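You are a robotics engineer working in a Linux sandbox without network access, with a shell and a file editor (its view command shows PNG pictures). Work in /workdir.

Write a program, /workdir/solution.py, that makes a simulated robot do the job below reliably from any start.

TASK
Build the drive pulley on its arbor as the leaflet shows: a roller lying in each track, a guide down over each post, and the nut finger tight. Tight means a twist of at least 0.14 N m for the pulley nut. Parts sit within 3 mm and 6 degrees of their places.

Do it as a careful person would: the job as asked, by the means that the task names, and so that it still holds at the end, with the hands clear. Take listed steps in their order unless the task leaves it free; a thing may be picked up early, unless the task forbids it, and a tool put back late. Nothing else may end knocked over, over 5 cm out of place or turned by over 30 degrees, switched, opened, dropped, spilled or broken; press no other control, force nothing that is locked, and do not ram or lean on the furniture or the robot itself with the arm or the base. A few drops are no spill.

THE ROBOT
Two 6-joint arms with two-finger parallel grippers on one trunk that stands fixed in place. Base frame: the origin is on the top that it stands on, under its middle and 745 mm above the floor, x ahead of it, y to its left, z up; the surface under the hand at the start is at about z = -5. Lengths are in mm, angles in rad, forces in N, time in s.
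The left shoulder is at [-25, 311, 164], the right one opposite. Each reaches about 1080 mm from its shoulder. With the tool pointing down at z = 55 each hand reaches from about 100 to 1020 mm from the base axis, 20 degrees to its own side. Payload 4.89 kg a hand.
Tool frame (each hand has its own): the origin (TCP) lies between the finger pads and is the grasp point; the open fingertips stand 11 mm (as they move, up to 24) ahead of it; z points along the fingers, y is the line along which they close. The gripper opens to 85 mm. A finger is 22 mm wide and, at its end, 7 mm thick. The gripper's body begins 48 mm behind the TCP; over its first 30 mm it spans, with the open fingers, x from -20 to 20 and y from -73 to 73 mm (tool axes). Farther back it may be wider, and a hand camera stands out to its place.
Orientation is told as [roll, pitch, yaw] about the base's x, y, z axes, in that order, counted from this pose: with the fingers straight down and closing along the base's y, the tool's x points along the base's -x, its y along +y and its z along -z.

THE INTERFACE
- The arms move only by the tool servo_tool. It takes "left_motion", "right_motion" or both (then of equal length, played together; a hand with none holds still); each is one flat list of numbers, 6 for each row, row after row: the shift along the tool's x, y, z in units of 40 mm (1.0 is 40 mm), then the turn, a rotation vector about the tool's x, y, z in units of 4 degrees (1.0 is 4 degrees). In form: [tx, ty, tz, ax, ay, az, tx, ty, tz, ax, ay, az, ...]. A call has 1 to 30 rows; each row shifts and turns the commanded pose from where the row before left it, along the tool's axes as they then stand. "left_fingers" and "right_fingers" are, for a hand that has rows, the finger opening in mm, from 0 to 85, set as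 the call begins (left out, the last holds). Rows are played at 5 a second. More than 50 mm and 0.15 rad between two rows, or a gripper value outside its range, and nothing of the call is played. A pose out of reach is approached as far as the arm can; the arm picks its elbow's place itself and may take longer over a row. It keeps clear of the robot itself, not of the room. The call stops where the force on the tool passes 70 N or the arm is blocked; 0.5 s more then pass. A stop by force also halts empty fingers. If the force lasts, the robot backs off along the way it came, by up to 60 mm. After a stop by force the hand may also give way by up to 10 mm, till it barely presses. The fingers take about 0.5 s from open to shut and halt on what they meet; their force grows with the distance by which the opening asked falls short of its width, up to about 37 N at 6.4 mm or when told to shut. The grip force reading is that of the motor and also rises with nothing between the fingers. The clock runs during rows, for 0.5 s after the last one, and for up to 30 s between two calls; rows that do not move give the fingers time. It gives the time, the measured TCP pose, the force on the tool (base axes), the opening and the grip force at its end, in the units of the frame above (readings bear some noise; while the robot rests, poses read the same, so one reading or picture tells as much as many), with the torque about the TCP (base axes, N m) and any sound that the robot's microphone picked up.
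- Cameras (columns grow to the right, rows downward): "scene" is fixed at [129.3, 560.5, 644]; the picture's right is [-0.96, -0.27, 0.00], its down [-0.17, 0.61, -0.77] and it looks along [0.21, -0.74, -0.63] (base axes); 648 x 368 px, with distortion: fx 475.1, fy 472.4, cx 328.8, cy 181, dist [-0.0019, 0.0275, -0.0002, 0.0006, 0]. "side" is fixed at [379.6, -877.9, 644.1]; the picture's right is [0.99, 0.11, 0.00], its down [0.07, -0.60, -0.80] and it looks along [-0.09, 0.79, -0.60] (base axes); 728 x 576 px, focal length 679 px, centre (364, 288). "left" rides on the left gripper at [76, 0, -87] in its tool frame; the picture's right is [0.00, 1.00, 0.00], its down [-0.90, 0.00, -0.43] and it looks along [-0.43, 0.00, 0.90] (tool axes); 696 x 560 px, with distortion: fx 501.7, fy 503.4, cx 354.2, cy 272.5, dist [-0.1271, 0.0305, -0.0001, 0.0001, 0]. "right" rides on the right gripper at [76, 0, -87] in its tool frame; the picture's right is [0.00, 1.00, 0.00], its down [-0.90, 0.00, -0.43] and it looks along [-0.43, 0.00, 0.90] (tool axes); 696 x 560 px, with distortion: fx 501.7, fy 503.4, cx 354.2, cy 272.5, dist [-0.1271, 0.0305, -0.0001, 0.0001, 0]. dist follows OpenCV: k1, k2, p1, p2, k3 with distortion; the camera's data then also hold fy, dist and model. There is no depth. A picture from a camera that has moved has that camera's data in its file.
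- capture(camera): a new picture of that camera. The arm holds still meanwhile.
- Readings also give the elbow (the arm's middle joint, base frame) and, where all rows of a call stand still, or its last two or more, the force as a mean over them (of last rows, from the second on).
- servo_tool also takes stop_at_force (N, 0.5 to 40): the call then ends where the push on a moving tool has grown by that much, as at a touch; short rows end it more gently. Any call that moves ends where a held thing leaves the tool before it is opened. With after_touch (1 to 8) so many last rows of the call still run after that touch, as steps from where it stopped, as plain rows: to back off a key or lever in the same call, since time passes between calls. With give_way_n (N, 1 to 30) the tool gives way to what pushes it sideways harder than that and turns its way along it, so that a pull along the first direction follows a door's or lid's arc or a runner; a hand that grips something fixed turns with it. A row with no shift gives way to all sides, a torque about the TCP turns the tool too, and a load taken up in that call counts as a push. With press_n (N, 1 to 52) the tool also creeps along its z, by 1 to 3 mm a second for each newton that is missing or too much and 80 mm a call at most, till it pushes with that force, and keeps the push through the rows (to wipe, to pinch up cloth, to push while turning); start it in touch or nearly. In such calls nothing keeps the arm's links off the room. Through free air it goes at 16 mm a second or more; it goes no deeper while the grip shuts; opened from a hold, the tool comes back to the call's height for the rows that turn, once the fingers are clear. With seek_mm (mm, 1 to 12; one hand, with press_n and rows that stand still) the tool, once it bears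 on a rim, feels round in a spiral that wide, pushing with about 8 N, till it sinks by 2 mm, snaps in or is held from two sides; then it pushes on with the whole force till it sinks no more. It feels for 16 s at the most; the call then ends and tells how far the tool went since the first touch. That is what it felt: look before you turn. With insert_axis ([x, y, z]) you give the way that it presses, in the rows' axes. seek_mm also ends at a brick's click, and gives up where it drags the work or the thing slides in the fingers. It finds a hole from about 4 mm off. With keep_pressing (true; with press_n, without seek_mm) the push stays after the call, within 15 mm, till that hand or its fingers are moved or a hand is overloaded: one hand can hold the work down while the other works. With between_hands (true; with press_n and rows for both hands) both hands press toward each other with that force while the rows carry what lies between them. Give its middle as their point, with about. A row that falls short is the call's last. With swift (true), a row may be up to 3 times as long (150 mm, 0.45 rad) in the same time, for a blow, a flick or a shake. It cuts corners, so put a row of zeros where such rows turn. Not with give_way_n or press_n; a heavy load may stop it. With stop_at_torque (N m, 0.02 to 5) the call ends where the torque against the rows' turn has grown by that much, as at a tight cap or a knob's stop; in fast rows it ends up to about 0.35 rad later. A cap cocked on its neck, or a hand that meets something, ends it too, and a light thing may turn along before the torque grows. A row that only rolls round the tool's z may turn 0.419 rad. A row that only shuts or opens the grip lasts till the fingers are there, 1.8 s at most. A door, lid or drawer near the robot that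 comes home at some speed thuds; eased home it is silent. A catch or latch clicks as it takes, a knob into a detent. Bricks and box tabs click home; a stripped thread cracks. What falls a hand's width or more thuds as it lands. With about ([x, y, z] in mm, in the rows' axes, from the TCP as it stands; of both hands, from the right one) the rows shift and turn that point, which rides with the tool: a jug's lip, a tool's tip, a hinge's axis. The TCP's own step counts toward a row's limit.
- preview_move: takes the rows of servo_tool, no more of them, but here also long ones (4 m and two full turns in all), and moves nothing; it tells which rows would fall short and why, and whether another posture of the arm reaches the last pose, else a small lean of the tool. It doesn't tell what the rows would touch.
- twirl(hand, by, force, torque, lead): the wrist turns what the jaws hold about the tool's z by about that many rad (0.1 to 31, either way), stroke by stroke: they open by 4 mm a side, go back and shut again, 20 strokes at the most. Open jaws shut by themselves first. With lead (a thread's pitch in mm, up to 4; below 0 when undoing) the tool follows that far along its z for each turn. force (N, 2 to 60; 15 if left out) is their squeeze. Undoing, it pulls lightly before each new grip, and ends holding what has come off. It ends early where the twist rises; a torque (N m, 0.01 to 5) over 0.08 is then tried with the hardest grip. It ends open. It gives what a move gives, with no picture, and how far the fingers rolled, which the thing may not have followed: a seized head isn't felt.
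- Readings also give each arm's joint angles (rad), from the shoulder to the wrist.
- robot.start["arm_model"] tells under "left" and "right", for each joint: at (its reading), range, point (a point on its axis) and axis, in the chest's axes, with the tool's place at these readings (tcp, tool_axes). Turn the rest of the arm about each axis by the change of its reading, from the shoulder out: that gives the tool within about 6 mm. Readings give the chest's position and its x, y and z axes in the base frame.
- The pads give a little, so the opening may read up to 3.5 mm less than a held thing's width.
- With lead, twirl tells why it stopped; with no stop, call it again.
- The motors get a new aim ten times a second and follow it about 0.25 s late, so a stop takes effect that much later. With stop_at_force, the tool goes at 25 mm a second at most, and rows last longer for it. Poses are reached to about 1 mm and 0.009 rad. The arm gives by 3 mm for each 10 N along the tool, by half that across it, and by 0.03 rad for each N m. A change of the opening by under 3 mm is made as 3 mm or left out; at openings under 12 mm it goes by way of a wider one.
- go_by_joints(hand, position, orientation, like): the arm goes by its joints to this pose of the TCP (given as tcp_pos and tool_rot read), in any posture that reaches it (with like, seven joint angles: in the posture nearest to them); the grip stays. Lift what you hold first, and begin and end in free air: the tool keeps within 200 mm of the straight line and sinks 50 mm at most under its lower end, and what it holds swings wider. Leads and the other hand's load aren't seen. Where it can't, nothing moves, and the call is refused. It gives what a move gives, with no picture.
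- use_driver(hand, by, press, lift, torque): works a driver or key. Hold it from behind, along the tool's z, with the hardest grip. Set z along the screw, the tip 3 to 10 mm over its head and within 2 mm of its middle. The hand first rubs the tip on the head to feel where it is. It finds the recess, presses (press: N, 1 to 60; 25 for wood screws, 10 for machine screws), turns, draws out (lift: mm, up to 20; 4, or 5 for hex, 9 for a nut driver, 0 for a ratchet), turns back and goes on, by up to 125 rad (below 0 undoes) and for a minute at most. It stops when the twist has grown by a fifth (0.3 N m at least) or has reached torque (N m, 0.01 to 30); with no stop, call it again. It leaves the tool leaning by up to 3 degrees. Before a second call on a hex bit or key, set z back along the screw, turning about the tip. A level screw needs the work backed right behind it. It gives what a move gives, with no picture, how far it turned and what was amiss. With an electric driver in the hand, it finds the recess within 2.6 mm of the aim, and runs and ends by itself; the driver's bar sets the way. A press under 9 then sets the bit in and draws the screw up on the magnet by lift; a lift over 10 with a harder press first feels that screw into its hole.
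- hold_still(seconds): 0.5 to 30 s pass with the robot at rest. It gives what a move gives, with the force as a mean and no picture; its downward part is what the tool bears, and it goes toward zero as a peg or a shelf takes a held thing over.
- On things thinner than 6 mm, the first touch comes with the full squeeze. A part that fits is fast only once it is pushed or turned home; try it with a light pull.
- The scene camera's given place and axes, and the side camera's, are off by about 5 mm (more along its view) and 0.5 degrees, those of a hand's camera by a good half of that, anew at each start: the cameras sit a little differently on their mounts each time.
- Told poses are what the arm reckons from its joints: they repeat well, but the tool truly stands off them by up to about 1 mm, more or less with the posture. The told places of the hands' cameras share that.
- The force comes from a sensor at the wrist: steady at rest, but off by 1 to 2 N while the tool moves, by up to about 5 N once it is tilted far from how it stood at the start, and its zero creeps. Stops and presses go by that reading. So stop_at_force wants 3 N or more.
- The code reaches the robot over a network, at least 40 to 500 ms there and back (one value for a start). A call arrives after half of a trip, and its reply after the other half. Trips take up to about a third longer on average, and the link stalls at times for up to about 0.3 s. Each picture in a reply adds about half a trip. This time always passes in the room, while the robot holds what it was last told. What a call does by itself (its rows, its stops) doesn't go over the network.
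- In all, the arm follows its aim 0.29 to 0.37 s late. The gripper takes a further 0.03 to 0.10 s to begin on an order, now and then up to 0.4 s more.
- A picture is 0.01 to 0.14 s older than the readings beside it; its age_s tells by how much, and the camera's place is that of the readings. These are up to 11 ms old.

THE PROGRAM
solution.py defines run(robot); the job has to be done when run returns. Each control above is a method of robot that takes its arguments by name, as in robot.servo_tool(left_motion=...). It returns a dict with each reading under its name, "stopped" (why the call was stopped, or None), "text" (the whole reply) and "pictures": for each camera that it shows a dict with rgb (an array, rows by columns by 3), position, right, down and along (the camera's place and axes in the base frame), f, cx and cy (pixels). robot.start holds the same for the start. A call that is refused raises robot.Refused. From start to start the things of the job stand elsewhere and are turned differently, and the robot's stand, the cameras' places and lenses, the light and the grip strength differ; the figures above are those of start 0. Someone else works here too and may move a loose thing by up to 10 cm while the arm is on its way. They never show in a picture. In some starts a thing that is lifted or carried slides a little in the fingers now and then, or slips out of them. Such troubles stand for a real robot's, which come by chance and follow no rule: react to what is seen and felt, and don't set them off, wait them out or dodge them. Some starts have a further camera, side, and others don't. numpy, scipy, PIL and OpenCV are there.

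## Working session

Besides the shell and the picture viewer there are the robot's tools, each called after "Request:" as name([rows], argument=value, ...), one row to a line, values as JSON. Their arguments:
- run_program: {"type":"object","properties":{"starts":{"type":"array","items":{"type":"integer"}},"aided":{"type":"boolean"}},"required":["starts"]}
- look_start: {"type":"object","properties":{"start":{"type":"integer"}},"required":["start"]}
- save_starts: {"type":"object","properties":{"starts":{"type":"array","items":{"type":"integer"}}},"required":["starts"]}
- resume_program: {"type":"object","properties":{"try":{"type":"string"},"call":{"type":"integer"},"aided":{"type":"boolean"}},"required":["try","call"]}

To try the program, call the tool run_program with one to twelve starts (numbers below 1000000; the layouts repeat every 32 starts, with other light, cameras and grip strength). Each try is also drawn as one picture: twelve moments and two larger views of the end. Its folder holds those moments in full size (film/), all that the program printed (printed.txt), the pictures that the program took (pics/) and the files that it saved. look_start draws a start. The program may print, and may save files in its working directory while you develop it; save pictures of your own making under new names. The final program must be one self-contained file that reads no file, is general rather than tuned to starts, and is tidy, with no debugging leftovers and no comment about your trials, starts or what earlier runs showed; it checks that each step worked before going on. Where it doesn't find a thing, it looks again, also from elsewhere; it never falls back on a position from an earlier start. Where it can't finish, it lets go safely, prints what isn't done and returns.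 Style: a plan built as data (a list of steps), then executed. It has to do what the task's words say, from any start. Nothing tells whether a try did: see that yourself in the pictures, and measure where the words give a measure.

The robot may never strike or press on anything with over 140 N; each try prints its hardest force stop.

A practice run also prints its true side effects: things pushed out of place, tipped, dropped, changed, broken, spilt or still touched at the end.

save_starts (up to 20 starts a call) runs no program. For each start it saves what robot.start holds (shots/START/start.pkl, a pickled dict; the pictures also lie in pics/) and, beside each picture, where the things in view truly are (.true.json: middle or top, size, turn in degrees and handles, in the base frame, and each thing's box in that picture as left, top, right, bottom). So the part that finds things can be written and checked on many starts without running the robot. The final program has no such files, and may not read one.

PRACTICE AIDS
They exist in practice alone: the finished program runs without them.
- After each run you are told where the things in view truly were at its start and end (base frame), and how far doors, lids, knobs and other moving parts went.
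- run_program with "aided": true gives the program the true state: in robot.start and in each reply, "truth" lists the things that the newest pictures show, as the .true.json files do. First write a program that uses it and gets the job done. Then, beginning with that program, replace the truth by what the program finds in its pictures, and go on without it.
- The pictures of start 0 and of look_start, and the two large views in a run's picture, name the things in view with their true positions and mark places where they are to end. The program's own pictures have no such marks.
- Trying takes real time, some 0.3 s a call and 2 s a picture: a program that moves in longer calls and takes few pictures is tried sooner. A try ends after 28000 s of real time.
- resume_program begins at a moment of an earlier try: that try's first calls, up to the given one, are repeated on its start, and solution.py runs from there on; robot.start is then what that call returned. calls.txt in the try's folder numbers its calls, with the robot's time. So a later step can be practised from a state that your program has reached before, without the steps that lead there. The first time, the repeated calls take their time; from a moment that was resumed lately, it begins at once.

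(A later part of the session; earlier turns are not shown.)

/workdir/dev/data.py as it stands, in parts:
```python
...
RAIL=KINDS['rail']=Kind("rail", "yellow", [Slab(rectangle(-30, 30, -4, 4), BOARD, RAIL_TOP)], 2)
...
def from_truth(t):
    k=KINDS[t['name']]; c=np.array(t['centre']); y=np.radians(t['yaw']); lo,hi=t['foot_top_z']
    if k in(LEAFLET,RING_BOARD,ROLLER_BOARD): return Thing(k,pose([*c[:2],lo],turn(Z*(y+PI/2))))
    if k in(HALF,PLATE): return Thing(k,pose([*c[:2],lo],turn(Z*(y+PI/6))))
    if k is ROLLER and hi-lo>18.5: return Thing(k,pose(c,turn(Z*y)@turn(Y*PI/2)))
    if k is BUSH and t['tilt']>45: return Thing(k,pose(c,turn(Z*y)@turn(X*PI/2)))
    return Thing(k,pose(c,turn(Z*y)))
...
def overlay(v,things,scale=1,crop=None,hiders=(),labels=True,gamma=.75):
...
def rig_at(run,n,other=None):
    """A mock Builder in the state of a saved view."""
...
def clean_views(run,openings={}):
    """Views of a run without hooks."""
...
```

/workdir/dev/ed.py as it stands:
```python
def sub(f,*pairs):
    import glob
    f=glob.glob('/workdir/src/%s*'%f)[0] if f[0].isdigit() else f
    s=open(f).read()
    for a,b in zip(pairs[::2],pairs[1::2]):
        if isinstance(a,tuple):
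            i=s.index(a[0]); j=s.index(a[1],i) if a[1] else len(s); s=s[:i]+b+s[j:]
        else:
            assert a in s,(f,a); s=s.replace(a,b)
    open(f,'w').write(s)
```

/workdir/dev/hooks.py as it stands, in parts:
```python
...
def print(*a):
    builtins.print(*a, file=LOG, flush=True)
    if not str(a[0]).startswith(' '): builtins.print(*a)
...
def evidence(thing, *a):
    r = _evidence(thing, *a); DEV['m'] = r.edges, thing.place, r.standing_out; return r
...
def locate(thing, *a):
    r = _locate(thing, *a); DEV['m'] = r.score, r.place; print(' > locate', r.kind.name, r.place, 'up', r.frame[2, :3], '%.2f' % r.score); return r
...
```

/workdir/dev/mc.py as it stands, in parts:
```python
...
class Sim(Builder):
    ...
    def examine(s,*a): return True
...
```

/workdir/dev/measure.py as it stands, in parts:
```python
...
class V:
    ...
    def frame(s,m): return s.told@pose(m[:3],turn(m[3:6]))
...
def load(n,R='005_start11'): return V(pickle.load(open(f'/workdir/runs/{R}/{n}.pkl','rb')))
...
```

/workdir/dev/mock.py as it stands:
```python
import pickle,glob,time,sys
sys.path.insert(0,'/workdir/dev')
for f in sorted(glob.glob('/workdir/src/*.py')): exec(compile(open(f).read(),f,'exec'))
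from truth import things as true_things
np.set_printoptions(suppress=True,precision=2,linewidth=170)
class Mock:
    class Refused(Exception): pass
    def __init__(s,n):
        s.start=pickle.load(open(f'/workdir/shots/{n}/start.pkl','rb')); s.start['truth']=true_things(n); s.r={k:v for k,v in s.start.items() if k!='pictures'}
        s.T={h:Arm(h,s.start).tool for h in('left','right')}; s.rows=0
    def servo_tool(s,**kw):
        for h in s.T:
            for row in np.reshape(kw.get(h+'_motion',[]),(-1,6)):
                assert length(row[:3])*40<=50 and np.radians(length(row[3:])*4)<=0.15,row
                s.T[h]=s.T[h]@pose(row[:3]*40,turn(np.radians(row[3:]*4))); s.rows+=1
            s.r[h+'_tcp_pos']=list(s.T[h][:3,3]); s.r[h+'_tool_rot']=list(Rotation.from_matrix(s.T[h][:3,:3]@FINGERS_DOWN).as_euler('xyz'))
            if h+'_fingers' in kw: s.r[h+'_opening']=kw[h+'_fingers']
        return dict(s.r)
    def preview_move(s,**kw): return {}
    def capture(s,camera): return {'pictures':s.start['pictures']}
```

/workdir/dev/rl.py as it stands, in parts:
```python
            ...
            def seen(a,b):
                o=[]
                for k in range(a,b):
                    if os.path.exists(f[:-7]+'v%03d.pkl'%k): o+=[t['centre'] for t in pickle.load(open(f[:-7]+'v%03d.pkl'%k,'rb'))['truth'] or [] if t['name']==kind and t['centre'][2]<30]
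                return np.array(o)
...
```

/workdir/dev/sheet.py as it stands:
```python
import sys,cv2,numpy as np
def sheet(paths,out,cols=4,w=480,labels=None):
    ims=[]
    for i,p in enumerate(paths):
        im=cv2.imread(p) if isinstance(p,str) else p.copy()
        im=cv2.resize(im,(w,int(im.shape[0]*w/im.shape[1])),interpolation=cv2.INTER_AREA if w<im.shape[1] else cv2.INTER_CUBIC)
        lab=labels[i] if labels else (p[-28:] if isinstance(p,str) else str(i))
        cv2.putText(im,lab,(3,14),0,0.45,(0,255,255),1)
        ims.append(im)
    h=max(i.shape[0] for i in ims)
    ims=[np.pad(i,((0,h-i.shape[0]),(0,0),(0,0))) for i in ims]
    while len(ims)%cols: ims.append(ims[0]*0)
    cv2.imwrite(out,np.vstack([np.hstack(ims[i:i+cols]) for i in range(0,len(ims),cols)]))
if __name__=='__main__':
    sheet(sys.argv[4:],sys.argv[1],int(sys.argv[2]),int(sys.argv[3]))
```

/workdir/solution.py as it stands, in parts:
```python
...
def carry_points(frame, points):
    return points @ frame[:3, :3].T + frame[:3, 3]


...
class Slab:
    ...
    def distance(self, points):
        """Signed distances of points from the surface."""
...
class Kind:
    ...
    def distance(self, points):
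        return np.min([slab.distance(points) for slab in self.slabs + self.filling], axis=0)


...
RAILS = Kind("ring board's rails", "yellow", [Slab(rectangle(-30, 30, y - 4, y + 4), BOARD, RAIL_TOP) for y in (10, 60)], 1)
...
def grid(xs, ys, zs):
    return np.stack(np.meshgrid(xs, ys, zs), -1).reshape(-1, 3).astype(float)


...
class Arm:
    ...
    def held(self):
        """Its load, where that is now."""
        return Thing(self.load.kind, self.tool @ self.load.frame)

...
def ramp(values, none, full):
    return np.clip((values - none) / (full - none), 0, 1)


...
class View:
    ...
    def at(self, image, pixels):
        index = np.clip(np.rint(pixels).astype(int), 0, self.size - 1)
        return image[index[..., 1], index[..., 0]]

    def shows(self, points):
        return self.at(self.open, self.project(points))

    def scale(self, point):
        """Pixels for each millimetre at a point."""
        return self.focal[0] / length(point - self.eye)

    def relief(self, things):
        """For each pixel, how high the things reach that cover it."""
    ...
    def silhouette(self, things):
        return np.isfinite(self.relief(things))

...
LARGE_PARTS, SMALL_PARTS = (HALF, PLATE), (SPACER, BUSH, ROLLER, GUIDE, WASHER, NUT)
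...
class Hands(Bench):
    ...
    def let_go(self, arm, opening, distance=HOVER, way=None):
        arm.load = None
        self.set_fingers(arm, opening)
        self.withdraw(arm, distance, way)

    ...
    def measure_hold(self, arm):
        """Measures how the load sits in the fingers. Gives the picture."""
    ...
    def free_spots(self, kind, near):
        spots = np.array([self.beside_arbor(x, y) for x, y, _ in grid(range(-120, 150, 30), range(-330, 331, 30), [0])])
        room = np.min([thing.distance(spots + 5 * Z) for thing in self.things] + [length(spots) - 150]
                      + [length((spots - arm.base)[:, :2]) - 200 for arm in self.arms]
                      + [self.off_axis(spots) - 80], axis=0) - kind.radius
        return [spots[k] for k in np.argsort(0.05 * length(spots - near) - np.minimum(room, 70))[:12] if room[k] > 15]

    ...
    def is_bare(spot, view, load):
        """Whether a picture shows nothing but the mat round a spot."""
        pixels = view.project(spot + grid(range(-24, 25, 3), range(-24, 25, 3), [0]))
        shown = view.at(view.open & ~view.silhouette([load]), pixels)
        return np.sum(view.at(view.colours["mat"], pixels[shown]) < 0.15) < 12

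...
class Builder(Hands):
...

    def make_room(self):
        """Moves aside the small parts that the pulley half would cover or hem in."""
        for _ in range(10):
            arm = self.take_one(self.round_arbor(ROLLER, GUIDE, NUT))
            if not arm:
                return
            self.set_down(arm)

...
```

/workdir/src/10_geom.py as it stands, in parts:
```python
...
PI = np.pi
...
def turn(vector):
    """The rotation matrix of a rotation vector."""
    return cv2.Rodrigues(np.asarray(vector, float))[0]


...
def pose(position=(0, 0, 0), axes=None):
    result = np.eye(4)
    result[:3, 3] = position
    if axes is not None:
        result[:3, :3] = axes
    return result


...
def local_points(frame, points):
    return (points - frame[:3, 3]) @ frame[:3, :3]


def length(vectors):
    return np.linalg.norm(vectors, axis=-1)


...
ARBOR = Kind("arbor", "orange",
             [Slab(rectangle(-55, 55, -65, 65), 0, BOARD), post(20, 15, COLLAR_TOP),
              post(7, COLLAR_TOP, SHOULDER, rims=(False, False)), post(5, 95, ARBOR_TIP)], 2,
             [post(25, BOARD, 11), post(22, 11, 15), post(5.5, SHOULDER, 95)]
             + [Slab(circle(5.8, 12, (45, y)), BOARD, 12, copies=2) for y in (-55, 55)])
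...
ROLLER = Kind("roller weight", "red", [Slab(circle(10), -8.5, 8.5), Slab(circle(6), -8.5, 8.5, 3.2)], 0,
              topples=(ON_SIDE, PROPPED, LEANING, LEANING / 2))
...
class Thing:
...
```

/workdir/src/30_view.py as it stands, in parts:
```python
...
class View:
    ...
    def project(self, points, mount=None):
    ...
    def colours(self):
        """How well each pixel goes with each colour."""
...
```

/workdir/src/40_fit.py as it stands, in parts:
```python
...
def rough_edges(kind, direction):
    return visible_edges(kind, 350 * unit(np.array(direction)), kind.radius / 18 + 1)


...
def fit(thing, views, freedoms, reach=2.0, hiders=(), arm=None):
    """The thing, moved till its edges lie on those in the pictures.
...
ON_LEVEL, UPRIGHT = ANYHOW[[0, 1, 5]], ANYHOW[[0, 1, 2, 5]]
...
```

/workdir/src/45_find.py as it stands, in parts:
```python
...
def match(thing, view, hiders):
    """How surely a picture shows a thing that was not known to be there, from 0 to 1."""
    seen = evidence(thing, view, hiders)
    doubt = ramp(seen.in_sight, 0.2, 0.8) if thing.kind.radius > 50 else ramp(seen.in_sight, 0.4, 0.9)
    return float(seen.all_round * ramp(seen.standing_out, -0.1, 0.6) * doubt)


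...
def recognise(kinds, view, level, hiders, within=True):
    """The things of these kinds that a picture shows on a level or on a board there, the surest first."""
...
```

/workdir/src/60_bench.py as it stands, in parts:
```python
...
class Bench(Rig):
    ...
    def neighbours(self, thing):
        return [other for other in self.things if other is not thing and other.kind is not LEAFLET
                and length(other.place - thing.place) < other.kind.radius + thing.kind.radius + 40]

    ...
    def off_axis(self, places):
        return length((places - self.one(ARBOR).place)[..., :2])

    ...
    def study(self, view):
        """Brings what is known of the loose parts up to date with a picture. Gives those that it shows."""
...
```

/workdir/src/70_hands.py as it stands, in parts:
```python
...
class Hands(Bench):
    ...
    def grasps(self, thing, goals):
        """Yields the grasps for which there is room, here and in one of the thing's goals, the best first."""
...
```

View /tmp/a.png

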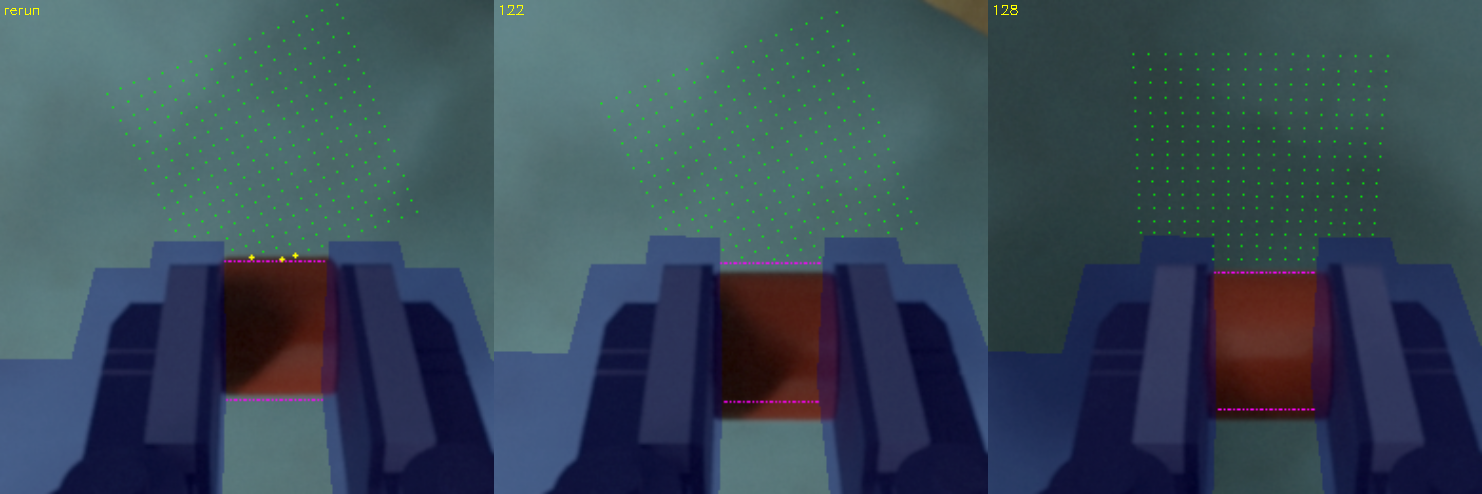

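```bash
cd /workdir/dev; cat > t7.py <<'E'
from data import *
b,arm0,v0=rig_at('049_start131',20); V={}
for v in clean_views('048_start131',{104:31,109:31,113:31,122:16.8}):
    V[v.n]=v
    if v.n==66:
        m=max(recognise([ARBOR],V[6],-5,[]),key=lambda t:t.score)
        for reach in (20,10,5,3,1): m=fit(m,[V[n] for n in (52,55,59,63,66)],UPRIGHT,reach,arm=v.arm)
    if v.n>122: break
T=min([t for t in v0.d['truth'] if 'roller w' in t['name']],key=lambda t:b.off_axis(np.array(t['centre']))); c=np.array(T['centre']); print(c,b.off_axis(c))
b.calibrated=list(b.arms)
t=[t for t in b.study(V[100]) if length(t.place-c)<15][0]; print(t.place-c,t.score)
vs=[V[100]]
for n in 104,109,113:
    print([(round(g.cost,1),g.fitting,g.arm.name[0],g.hold[:3,3].round(1),(t.frame@g.frame)[:3,2].round(2)) for g in itertools.islice(b.grasps(t,()),2)])
    vs.append(V[n]); print(n,b.examine(t,vs),t.place-c,'true in tool',local_points(V[n].tool,c)-50*Z,V[n].tool[:3,2])
print('spot in tool',local_points(V[122].tool,np.array([372,-480,52.])))
E
./py t7.py; grep "reach_for\|measure_hold" ../runs/049_start131/log.txt | cut -c1-200
```

```text
[ 270. -177.   11.] 31.819597425143158
[-3.54  4.65 -1.32] 0.3735053076734128
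[(np.float64(0.1), True, 'r', array([-4. ,  0. , 27.3]), array([ 0.,  0., -1.])), (np.float64(1.2), True, 'r', array([-4. ,  0. , 27.3]), array([-0.12,  0.22, -0.97]))]
104 True [-3.46  4.67 -6.33] true in tool [ 2.02 -1.53 26.23] [-0.  0. -1.]
[(np.float64(1.2), True, 'r', array([-4. ,  0. , 27.3]), array([-0.14,  0.21, -0.97])), (np.float64(3.6), True, 'r', array([ 4. ,  0. , 27.3]), array([-0.14,  0.21, -0.97]))]
109 True [-5.52  8.19 -3.94] true in tool [-0.02  0.51 19.61] [-0.14  0.21 -0.97]
[(np.float64(18.9), False, 'r', array([-11.5,   0. ,  22.5]), array([-0., -0., -1.])), (np.float64(20.8), False, 'r', array([-11.5,   0. ,  22.5]), array([-0.11,  0.17, -0.98]))]
113 True [-6.09  9.12 -4.17] true in tool [-1.74  0.08 18.51] [ 0.  0. -1.]
spot in tool [-11.93   0.13  22.74]
  view 21 right reach_for eye [ 320. -242.  174.]
 > reach_for cpu 2.7 roller weight [ 270.11 -176.84   10.4 ] moved [-0.02 -0.01  0.31] [ 0.1 -0.1 -0.4] foot 8.2 m 0.77 ('right', np.float64(0.2), 31, True)
  view 22 right measure_hold eye [ 295. -452.  165.]
 > measure_hold cpu 0.0 [ 0.83 -0.    0.  ] [ 0.   0.  -0.4]
```

```bash
cd /workdir/dev; sed -n '1,10p' t7.py > t8.py; cat >> t8.py <<'E'
ims=[];L=[]
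for core in 1,0:
    if not core: ROLLER.slabs.pop(); rough_edges.cache_clear()
    b.things=[t for t in b.things if t.kind is not ROLLER]
    t=[t for t in b.study(V[100]) if length(t.place-c)<15][0]; H=b.neighbours(t); print('core',core,t.place-c,t.score,t.frame[:3,2])
    true=fit(Thing(ROLLER,pose(c,turn(Z*np.radians(T['yaw']))@turn(Y*PI/2))),[V[100],V[104],V[109]],UPRIGHT,1,H); print(' true',true.place-c,match(true,V[100],H),evidence(true,V[100],H))
    vs=[V[100]]
    if core: ims.append(overlay(V[100],[t],1.5,crop=(c,32,370),hiders=H,labels=False)); L.append('100')
    for n in 104,109,113:
        vs.append(V[n]); f=locate(t,vs,H,b.table); b.examine(t,vs); print(' ',n,round(f.score,2),t.place-c,[round(float(evidence(f,v,H).all_round),2) for v in vs],'true',[round(float(evidence(true,v,H).all_round),2) for v in vs])
        if core: ims.append(overlay(V[n],[t],1.5,crop=(c,32,370),hiders=H,labels=False)); L.append(str(n))
    if core:
        for n in 100,104,109: ims.append(overlay(V[n],[true],1.5,crop=(c,32,370),hiders=H,labels=False)); L.append('true')
        q=V[100].project(c).astype(int); ims.append(cv2.resize(cv2.cvtColor(np.uint8(255*V[100].colours['red'][q[1]-64:q[1]+64,q[0]-64:q[0]+64]),8),(370,370))); L.append('red')
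sheet(ims,'/tmp/a.png',4,370,L)
E
./py t8.py
```

```text
[ 270. -177.   11.] 31.819597425143158
core 1 [-3.54  4.65 -1.32] 0.3735053076734128 [0.88 0.48 0.  ]
 true [-0.09  0.01 -0.61] 0.5960301235318184 Evidence(edges=np.float32(0.67315584), all_round=np.float64(0.5960301235318184), standing_out=np.float32(0.86866736), in_sight=1.0)
  104 0.59 [-3.46  4.67 -6.33] [0.63, 0.52] true [0.6, 0.7]
  109 0.53 [-5.52  8.19 -3.94] [0.56, 0.67, 0.46] true [0.6, 0.7, 0.8]
  113 0.69 [-6.09  9.12 -4.17] [0.62, 0.59, 0.44, 0.66] true [0.6, 0.7, 0.8, 0.78]
core 0 [0.41 0.32 0.82] 0.48456345684826374 [-0.15  0.34  0.93]
 true [-0.05  0.04 -0.63] 0.592363752424717 Evidence(edges=np.float32(0.68700546), all_round=np.float64(0.592363752424717), standing_out=np.float32(0.86752975), in_sight=1.0)
  104 0.37 [0.41 0.32 0.82] [0.36, 0.33] true [0.59, 0.7]
  109 0.55 [-0.31  1.62 -4.74] [0.31, 0.23, 0.49] true [0.59, 0.7, 0.78]
  113 0.4 [-0.31  1.62 -4.74] [0.2, 0.36, 0.32, 0.35] true [0.59, 0.7, 0.78, 0.79]
```

View /tmp/a.png

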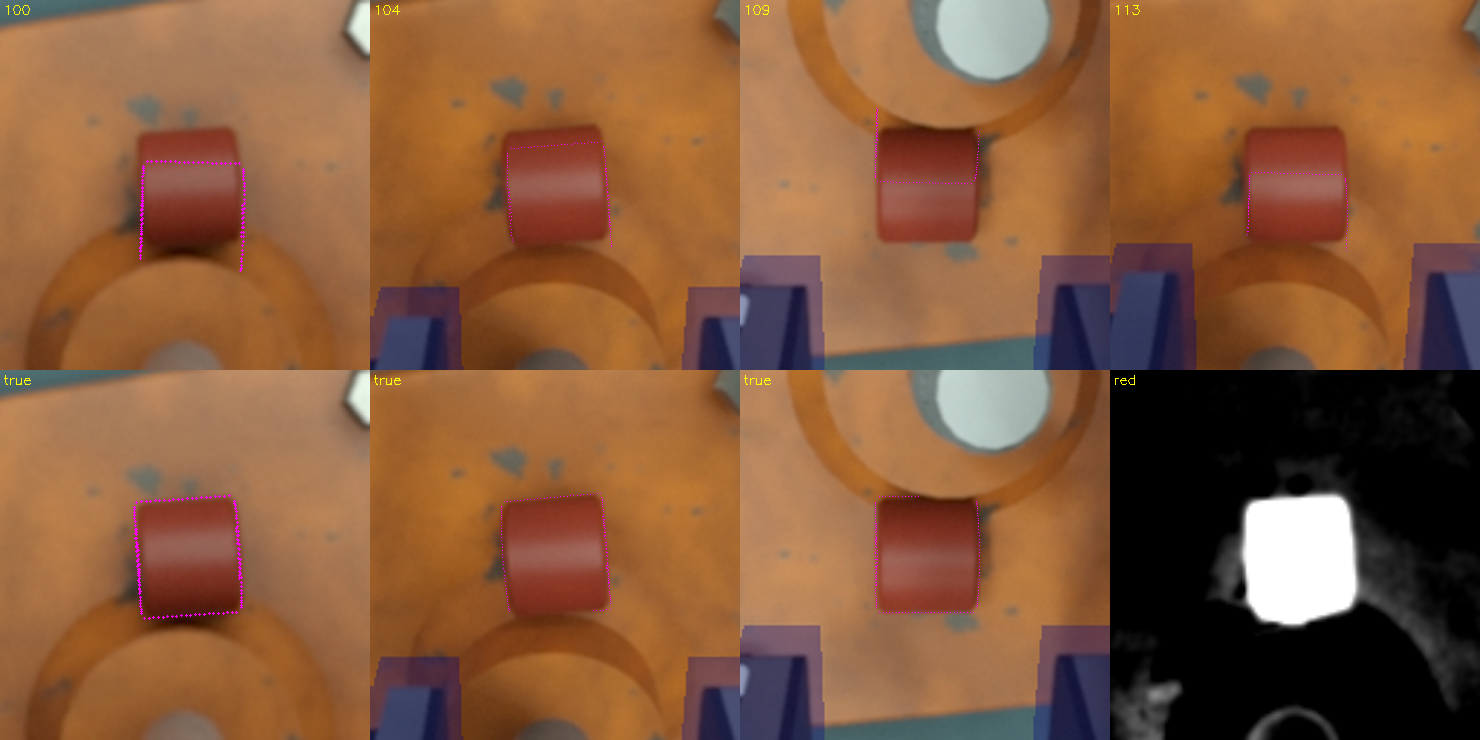

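```bash
cd /workdir/dev; cat > rr.py <<'E'
# roller-only recognition benchmark
from data import *
import collections
if not os.path.exists('/tmp/rr_list.pkl'):
    L=[]; cnt=collections.Counter()
    for f in sorted(glob.glob('/workdir/runs/03[0-7]_*/v*.pkl')):
        if int(f[-7:-4])>90: continue
        d=pickle.load(open(f,'rb'))
        if d['tag'] not in('survey','fetch','make_room','reach_for') or not d['truth'] or 'things' not in d: continue
        p=d['picture']; ar=d['things'][0][1][:3,3]; ks=[]
        for t in d['truth']:
            x,y,z=np.array([p['right'],p['down'],p['along']])@(np.array(t['centre'])-p['position'])
            if 'roller w' in t['name'] and abs(x/z)<.5 and -.4<y/z<.1 and z<300 and t['foot_top_z'][0]<15:
                ks.append((f.split('/')[3],bool(length((t['centre']-ar)[:2])<80),t['foot_top_z'][1]-t['foot_top_z'][0]<18.5))
        if any(cnt[k]<(8 if k[1] else 3) for k in ks): L.append(f); cnt.update(set(ks))
    pickle.dump(L,open('/tmp/rr_list.pkl','wb')); print(len(L)); sys.exit()
R=[];fp=0
for f in pickle.load(open('/tmp/rr_list.pkl','rb'))[int(sys.argv[1])::2]:
    r,n=f.split('/')[3],int(f[-7:-4]); b,arm,v=rig_at(r,n)
    H=[t for t in b.things if t.seat or t.kind not in SMALL_PARTS+(RAIL,RAILS)]; seen=recognise([ROLLER],v,b.table,H)
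    tr=[from_truth(t) for t in v.d['truth'] if 'roller w' in t['name']]
    D=lambda x,t: length(v.project(x.place)-v.project(t.place))/v.scale(t.place)
    for t in tr:
        s=v.silhouette([t])
        if t.foot>15 or not v.shows(carry_points(t.frame,t.kind.hull)).all() or (s&(v.relief(H)>t.top+2)).sum()>.1*s.sum() or length(t.place-v.eye)>330: continue
        x=min(seen,key=lambda x:D(x,t),default=None); e=D(x,t) if x else 99
        R.append((b.off_axis(t.place)<80,e<2.8 and abs(x.frame[:3,2]@t.frame[:3,2])>.95,'%s:%d(%.0f)'%(r.replace('_start','_'),n,e)))
    fp+=sum(all(D(x,t)>12 for t in tr) for x in seen)
for near in True,False: print('near' if near else 'far ',sum(r[1] for r in R if r[0]==near),'of',sum(r[0]==near for r in R),*[r[2] for r in R if r[0]==near and not r[1]][:10])
print('fp',fp)
E
./py rr.py; time (./py rr.py 0 > /tmp/l0 & ./py rr.py 1 > /tmp/l1; wait); cat /tmp/l0 /tmp/l1
python - <<'E'
from ed import sub
sub('45','''normals, level).mean(1)
        guesses''','''normals, level).mean(1)
        if kind is ROLLER:    # its gleam may pass for an edge, but nothing else has its colour
            inside = carry_points(frame, 0.9 * kind.slabs[0].hull[::4]) + shifts[:, None]
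            filled = view.at(view.colours[kind.colour], view.project(inside)).mean(1) + 0.1
            agreement *= filled / filled.max()
        guesses''',
'''        found.score = (seen.edges + seen.all_round) / 2 * ramp(seen.in_sight, 0.2, 0.5) * ramp(found.foot - table, -7, -3)
''','''        hull = carry_points(found.frame, found.kind.hull)
        gap = min([found.foot - table] + [hider.distance(hull).min() for hider in hiders if hider.kind is ARBOR])
        found.score = (seen.edges + seen.all_round) / 2 * ramp(seen.in_sight, 0.2, 0.5) * ramp(gap, -7, -3)
''')
sub('70','''    def is_bare(spot, view, load):
        """Whether a picture shows nothing but the mat round a spot."""
        pixels = view.project(spot + grid(range(-24, 25, 3), range(-24, 25, 3), [0]))
        shown = view.at(view.open & ~view.silhouette([load]), pixels)
        return np.sum(view.at(view.colours["mat"], pixels[shown]) < 0.15) < 12
''','''    def is_bare(spot, view, hidden):
        """Whether a picture shows nothing but the mat round a spot."""
        pixels = view.project(spot + grid(range(-24, 25, 3), range(-24, 25, 3), [0]))
        return view.at(view.open & ~hidden & (view.colours["mat"] < 0.15), pixels).sum() < 12
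''',
'''        for spot in self.free_spots(kind, arm.held.place):
''','''        clutter = []    # what shows in the same place over every spot belongs to the load
        for spot in self.free_spots(kind, arm.held.place):
''',
'''            if rest is not None and self.is_bare(spot, self.measure_hold(arm), arm.held):
''','''            if rest is None:
                continue
            view = self.measure_hold(arm)
            if self.is_bare(spot, view, view.silhouette([arm.held]) | np.all(clutter or [False], axis=0)):
''',
'''                self.let_go(arm, opening)
                return
''','''                self.let_go(arm, opening)
                return
            clutter.append(view.colours["mat"] < 0.5)
''')
E
cat ../src/*.py > ../solution.py
```

```text
224
near 39 of 39
far  153 of 157 036_64:23(3) 036_69:29(4) 036_69:44(2) 036_70:28(3)
fp 0
near 40 of 41 030_46:24(99)
far  144 of 147 030_40:24(3) 036_64:44(1) 037_75:24(3)
fp 1
real	0m45.277s
user	1m28.796s
sys	0m0.651s
```

```bash
cd /workdir/dev; (./py rr.py 0 > /tmp/l0 & ./py rr.py 1 > /tmp/l1; wait); cat /tmp/l0 /tmp/l1; ./py t8.py | head -6 | cut -c1-110
```

```text
near 39 of 39
far  152 of 157 036_64:23(3) 036_69:29(4) 036_69:44(2) 036_70:28(3) 037_67:25(2)
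fp 0
near 40 of 41 030_46:24(99)
far  146 of 147 034_53:18(1)
fp 1
[ 270. -177.   11.] 31.819597425143158
core 1 [-0.5  -0.17 -0.96] 0.6429016720503569 [ 0.83  0.56 -0.  ]
 true [-0.09  0.01 -0.61] 0.5960301235318184 Evidence(edges=np.float32(0.67315584), all_round=np.float64(0.596
  104 0.77 [-0.19  0.03 -0.79] [0.6, 0.73] true [0.6, 0.7]
  109 0.84 [-0.09  0.01 -0.61] [0.59, 0.71, 0.81] true [0.6, 0.7, 0.8]
  113 0.78 [-0.07  0.05 -0.54] [0.59, 0.69, 0.81, 0.75] true [0.6, 0.7, 0.8, 0.78]
```

```bash
cd /workdir; cat src/*.py | diff - solution.py && echo same; python -c "import solution" && cp solution.py bak/v11.py; wc -l solution.py; ls; free -m
```

```text
same
1983 solution.py
bak
dev
log.txt
pics
runs
shots
solution.py
src
start0
view
               total        used        free      shared  buff/cache   available
Mem:            3984         443        3324          13         475        3541
Swap:              0           0           0
```

```bash
cd /workdir; diff bak/v10.py solution.py
```

```text
731a732,735
>         if kind is ROLLER:    # its gleam may pass for an edge, but nothing else has its colour
>             inside = carry_points(frame, 0.9 * kind.slabs[0].hull[::4]) + shifts[:, None]
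>             filled = view.at(view.colours[kind.colour], view.project(inside)).mean(1) + 0.1
>             agreement *= filled / filled.max()
805c809,811
<         found.score = (seen.edges + seen.all_round) / 2 * ramp(seen.in_sight, 0.2, 0.5) * ramp(found.foot - table, -7, -3)
---
>         hull = carry_points(found.frame, found.kind.hull)
>         gap = min([found.foot - table] + [hider.distance(hull).min() for hider in hiders if hider.kind is ARBOR])
>         found.score = (seen.edges + seen.all_round) / 2 * ramp(seen.in_sight, 0.2, 0.5) * ramp(gap, -7, -3)
1602c1608
<     def is_bare(spot, view, load):
---
>     def is_bare(spot, view, hidden):
1605,1606c1611
<         shown = view.at(view.open & ~view.silhouette([load]), pixels)
<         return np.sum(view.at(view.colours["mat"], pixels[shown]) < 0.15) < 12
---
>         return view.at(view.open & ~hidden & (view.colours["mat"] < 0.15), pixels).sum() < 12
1610a1616
>         clutter = []    # what shows in the same place over every spot belongs to the load
1614c1620,1623
<             if rest is not None and self.is_bare(spot, self.measure_hold(arm), arm.held):
---
>             if rest is None:
>                 continue
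>             view = self.measure_hold(arm)
>             if self.is_bare(spot, view, view.silhouette([arm.held]) | np.all(clutter or [False], axis=0)):
1620a1630
>             clutter.append(view.colours["mat"] < 0.5)
```

```bash
cd /workdir; sed -n 1570,1640p solution.py; grep -n "def silhouette" -A14 solution.py; grep -n "def at(" -A14 solution.py; grep -n "self.open" solution.py
```

```text
        self.withdraw(arm, distance, way)

    def check_hold(self, arm):
        if not arm.holds:
            raise Setback(f"the {arm.load.kind.name} slipped out of the fingers")

    def lose(self, thing):
        self.astray[thing.kind] = np.r_[thing.place[:2], self.table]

    def free_hands(self):
        """Sets down what is held, or notes that it fell."""
        for arm in self.arms:
            if arm.holds:
                self.set_down(arm)
            elif arm.load:
                self.lose(arm.held)
                self.let_go(arm, arm.opening, 60, Z)

    def measure_hold(self, arm):
        """Measures how the load sits in the fingers. Gives the picture."""
        self.check_hold(arm)
        view = self.snap(arm)
        closing, held = arm.tool[:3, 1], arm.held
        sag, reaches = (1.5, (5, 2)) if held.kind is PLATE else (0.02, (2,))    # only a broad outline shows its height
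        freedoms = np.diag([3, 0.5, sag, 0.001, 0.001, 0.1]) @ np.kron(np.eye(2), [np.cross(closing, Z), closing, Z])
        for reach in reaches:
            held = fit(held, [view], freedoms, reach)
        arm.load.frame = inverse(arm.tool) @ held.frame
        return view

    def free_spots(self, kind, near):
        spots = np.array([self.beside_arbor(x, y) for x, y, _ in grid(range(-120, 150, 30), range(-330, 331, 30), [0])])
        room = np.min([thing.distance(spots + 5 * Z) for thing in self.things] + [length(spots) - 150]
                      + [length((spots - arm.base)[:, :2]) - 200 for arm in self.arms]
                      + [self.off_axis(spots) - 80], axis=0) - kind.radius
        return [spots[k] for k in np.argsort(0.05 * length(spots - near) - np.minimum(room, 70))[:12] if room[k] > 15]

    @staticmethod
    def is_bare(spot, view, hidden):
        """Whether a picture shows nothing but the mat round a spot."""
        pixels = view.project(spot + grid(range(-24, 25, 3), range(-24, 25, 3), [0]))
        return view.at(view.open & ~hidden & (view.colours["mat"] < 0.15), pixels).sum() < 12

    def set_down(self, arm):
        """Sets the load down on a free spot of the table."""
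        kind, down, opening = arm.load.kind, arm.grasp.down, arm.grasp.width + 12
        clutter = []    # what shows in the same place over every spot belongs to the load
        for spot in self.free_spots(kind, arm.held.place):
            rests = [nudged(standing_on(kind, down, spot), np.r_[0, 0, 0, Z * k * PI / 8]) for k in range(16)]
            rest = self.carry(arm, rests, HOVER, opening)
            if rest is None:
                continue
            view = self.measure_hold(arm)
            if self.is_bare(spot, view, view.silhouette([arm.held]) | np.all(clutter or [False], axis=0)):
                tool = rest @ inverse(arm.load.frame)
                self.move(arm, line(arm.tool, shifted(tool, 24 * Z), 15))
                self.advance(arm, shifted(tool, -3.5 * Z), force=4.0, slow=9)
                self.things.append(Thing(kind, arm.held.frame, 1.0))
                self.let_go(arm, opening)
                return
            clutter.append(view.colours["mat"] < 0.5)
        raise Setback(f"there is no free spot for the {kind.name}")

    def carry(self, arm, frames, height, opening, ignore=()):
        """Brings the load to a height above the handiest of some frames, and gives that, or None."""
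        tools = np.array(frames) @ inverse(arm.load.frame)
        raised = pose(Z * height) @ tools
        room = np.minimum(self.robot_room(arm, tools, opening), self.robot_room(arm, raised, opening))
        gaps = np.min([self.gap_to_things(arm, pose(10 * Z) @ tools @ pose(-back * Z), opening, ignore)
                       for back in np.linspace(0, HOVER, 4)], axis=0)
        spins = arm.posture(tools)[:, 5]
506:    def silhouette(self, things):
507-        return np.isfinite(self.relief(things))
508-
509-    @property
510-    @lru_cache(maxsize=2)
511-    def colours(self):
512-        """How well each pixel goes with each colour."""
513-        logs = np.log(blurred(self.smooth, 0.8) / self.white + 4)
514-        warm, blue = logs[..., 0] - logs[..., 1], logs[..., 2] - logs[..., 1]
515-        light = logs[..., 1] - np.median(logs[self.open, 1])
516-        mat = ramp(warm, -0.11, -0.21)
517-        grey = (1 - mat) * ramp(blue, -0.24, -0.13) * ramp(warm, 0.26, 0.13)
518-        yellow = ramp(blue, -0.13, -0.22) * ramp(warm, 0.45, 0.33) * ramp(warm, -0.08, 0.02)
519-        orange = ramp(warm, 0.22, 0.33) * ramp(blue, -0.05, -0.18)
520-        return {"mat": mat, "grey": grey, "dark": grey * ramp(light, 0.5, -0.3), "light": grey * ramp(light, -0.9, -0.2),
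480:    def at(self, image, pixels):
481-        index = np.clip(np.rint(pixels).astype(int), 0, self.size - 1)
482-        return image[index[..., 1], index[..., 0]]
483-
484-    def shows(self, points):
485-        return self.at(self.open, self.project(points))
486-
487-    def scale(self, point):
488-        """Pixels for each millimetre at a point."""
489-        return self.focal[0] / length(point - self.eye)
490-
491-    def relief(self, things):
492-        """For each pixel, how high the things reach that cover it."""
493-        relief = np.full(self.rgb.shape[:2], -np.inf, np.float32)
494-        pieces = [[carry_points(thing.frame, wall) for wall in slab.walls]
342:        self.opening = reply[self.name + "_opening"]
358:        return bool(self.load) and self.opening > self.grasp.width - 2.5
441:        self.arm, self.tool, self.opening = arm, arm.tool, arm.opening
450:        self.open = self._unhidden(bodies)
485:        return self.at(self.open, self.project(points))
515:        light = logs[..., 1] - np.median(logs[self.open, 1])
531:            energy, shown = np.sum(across ** 2 + down ** 2, -1), self.open[::2 ** level, ::2 ** level]
547:            corners = grid([-half_width, half_width], side * (self.opening / 2 + np.array([inner, outer])),
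548:                           fingertip(self.opening) + np.array([back, front]))
```

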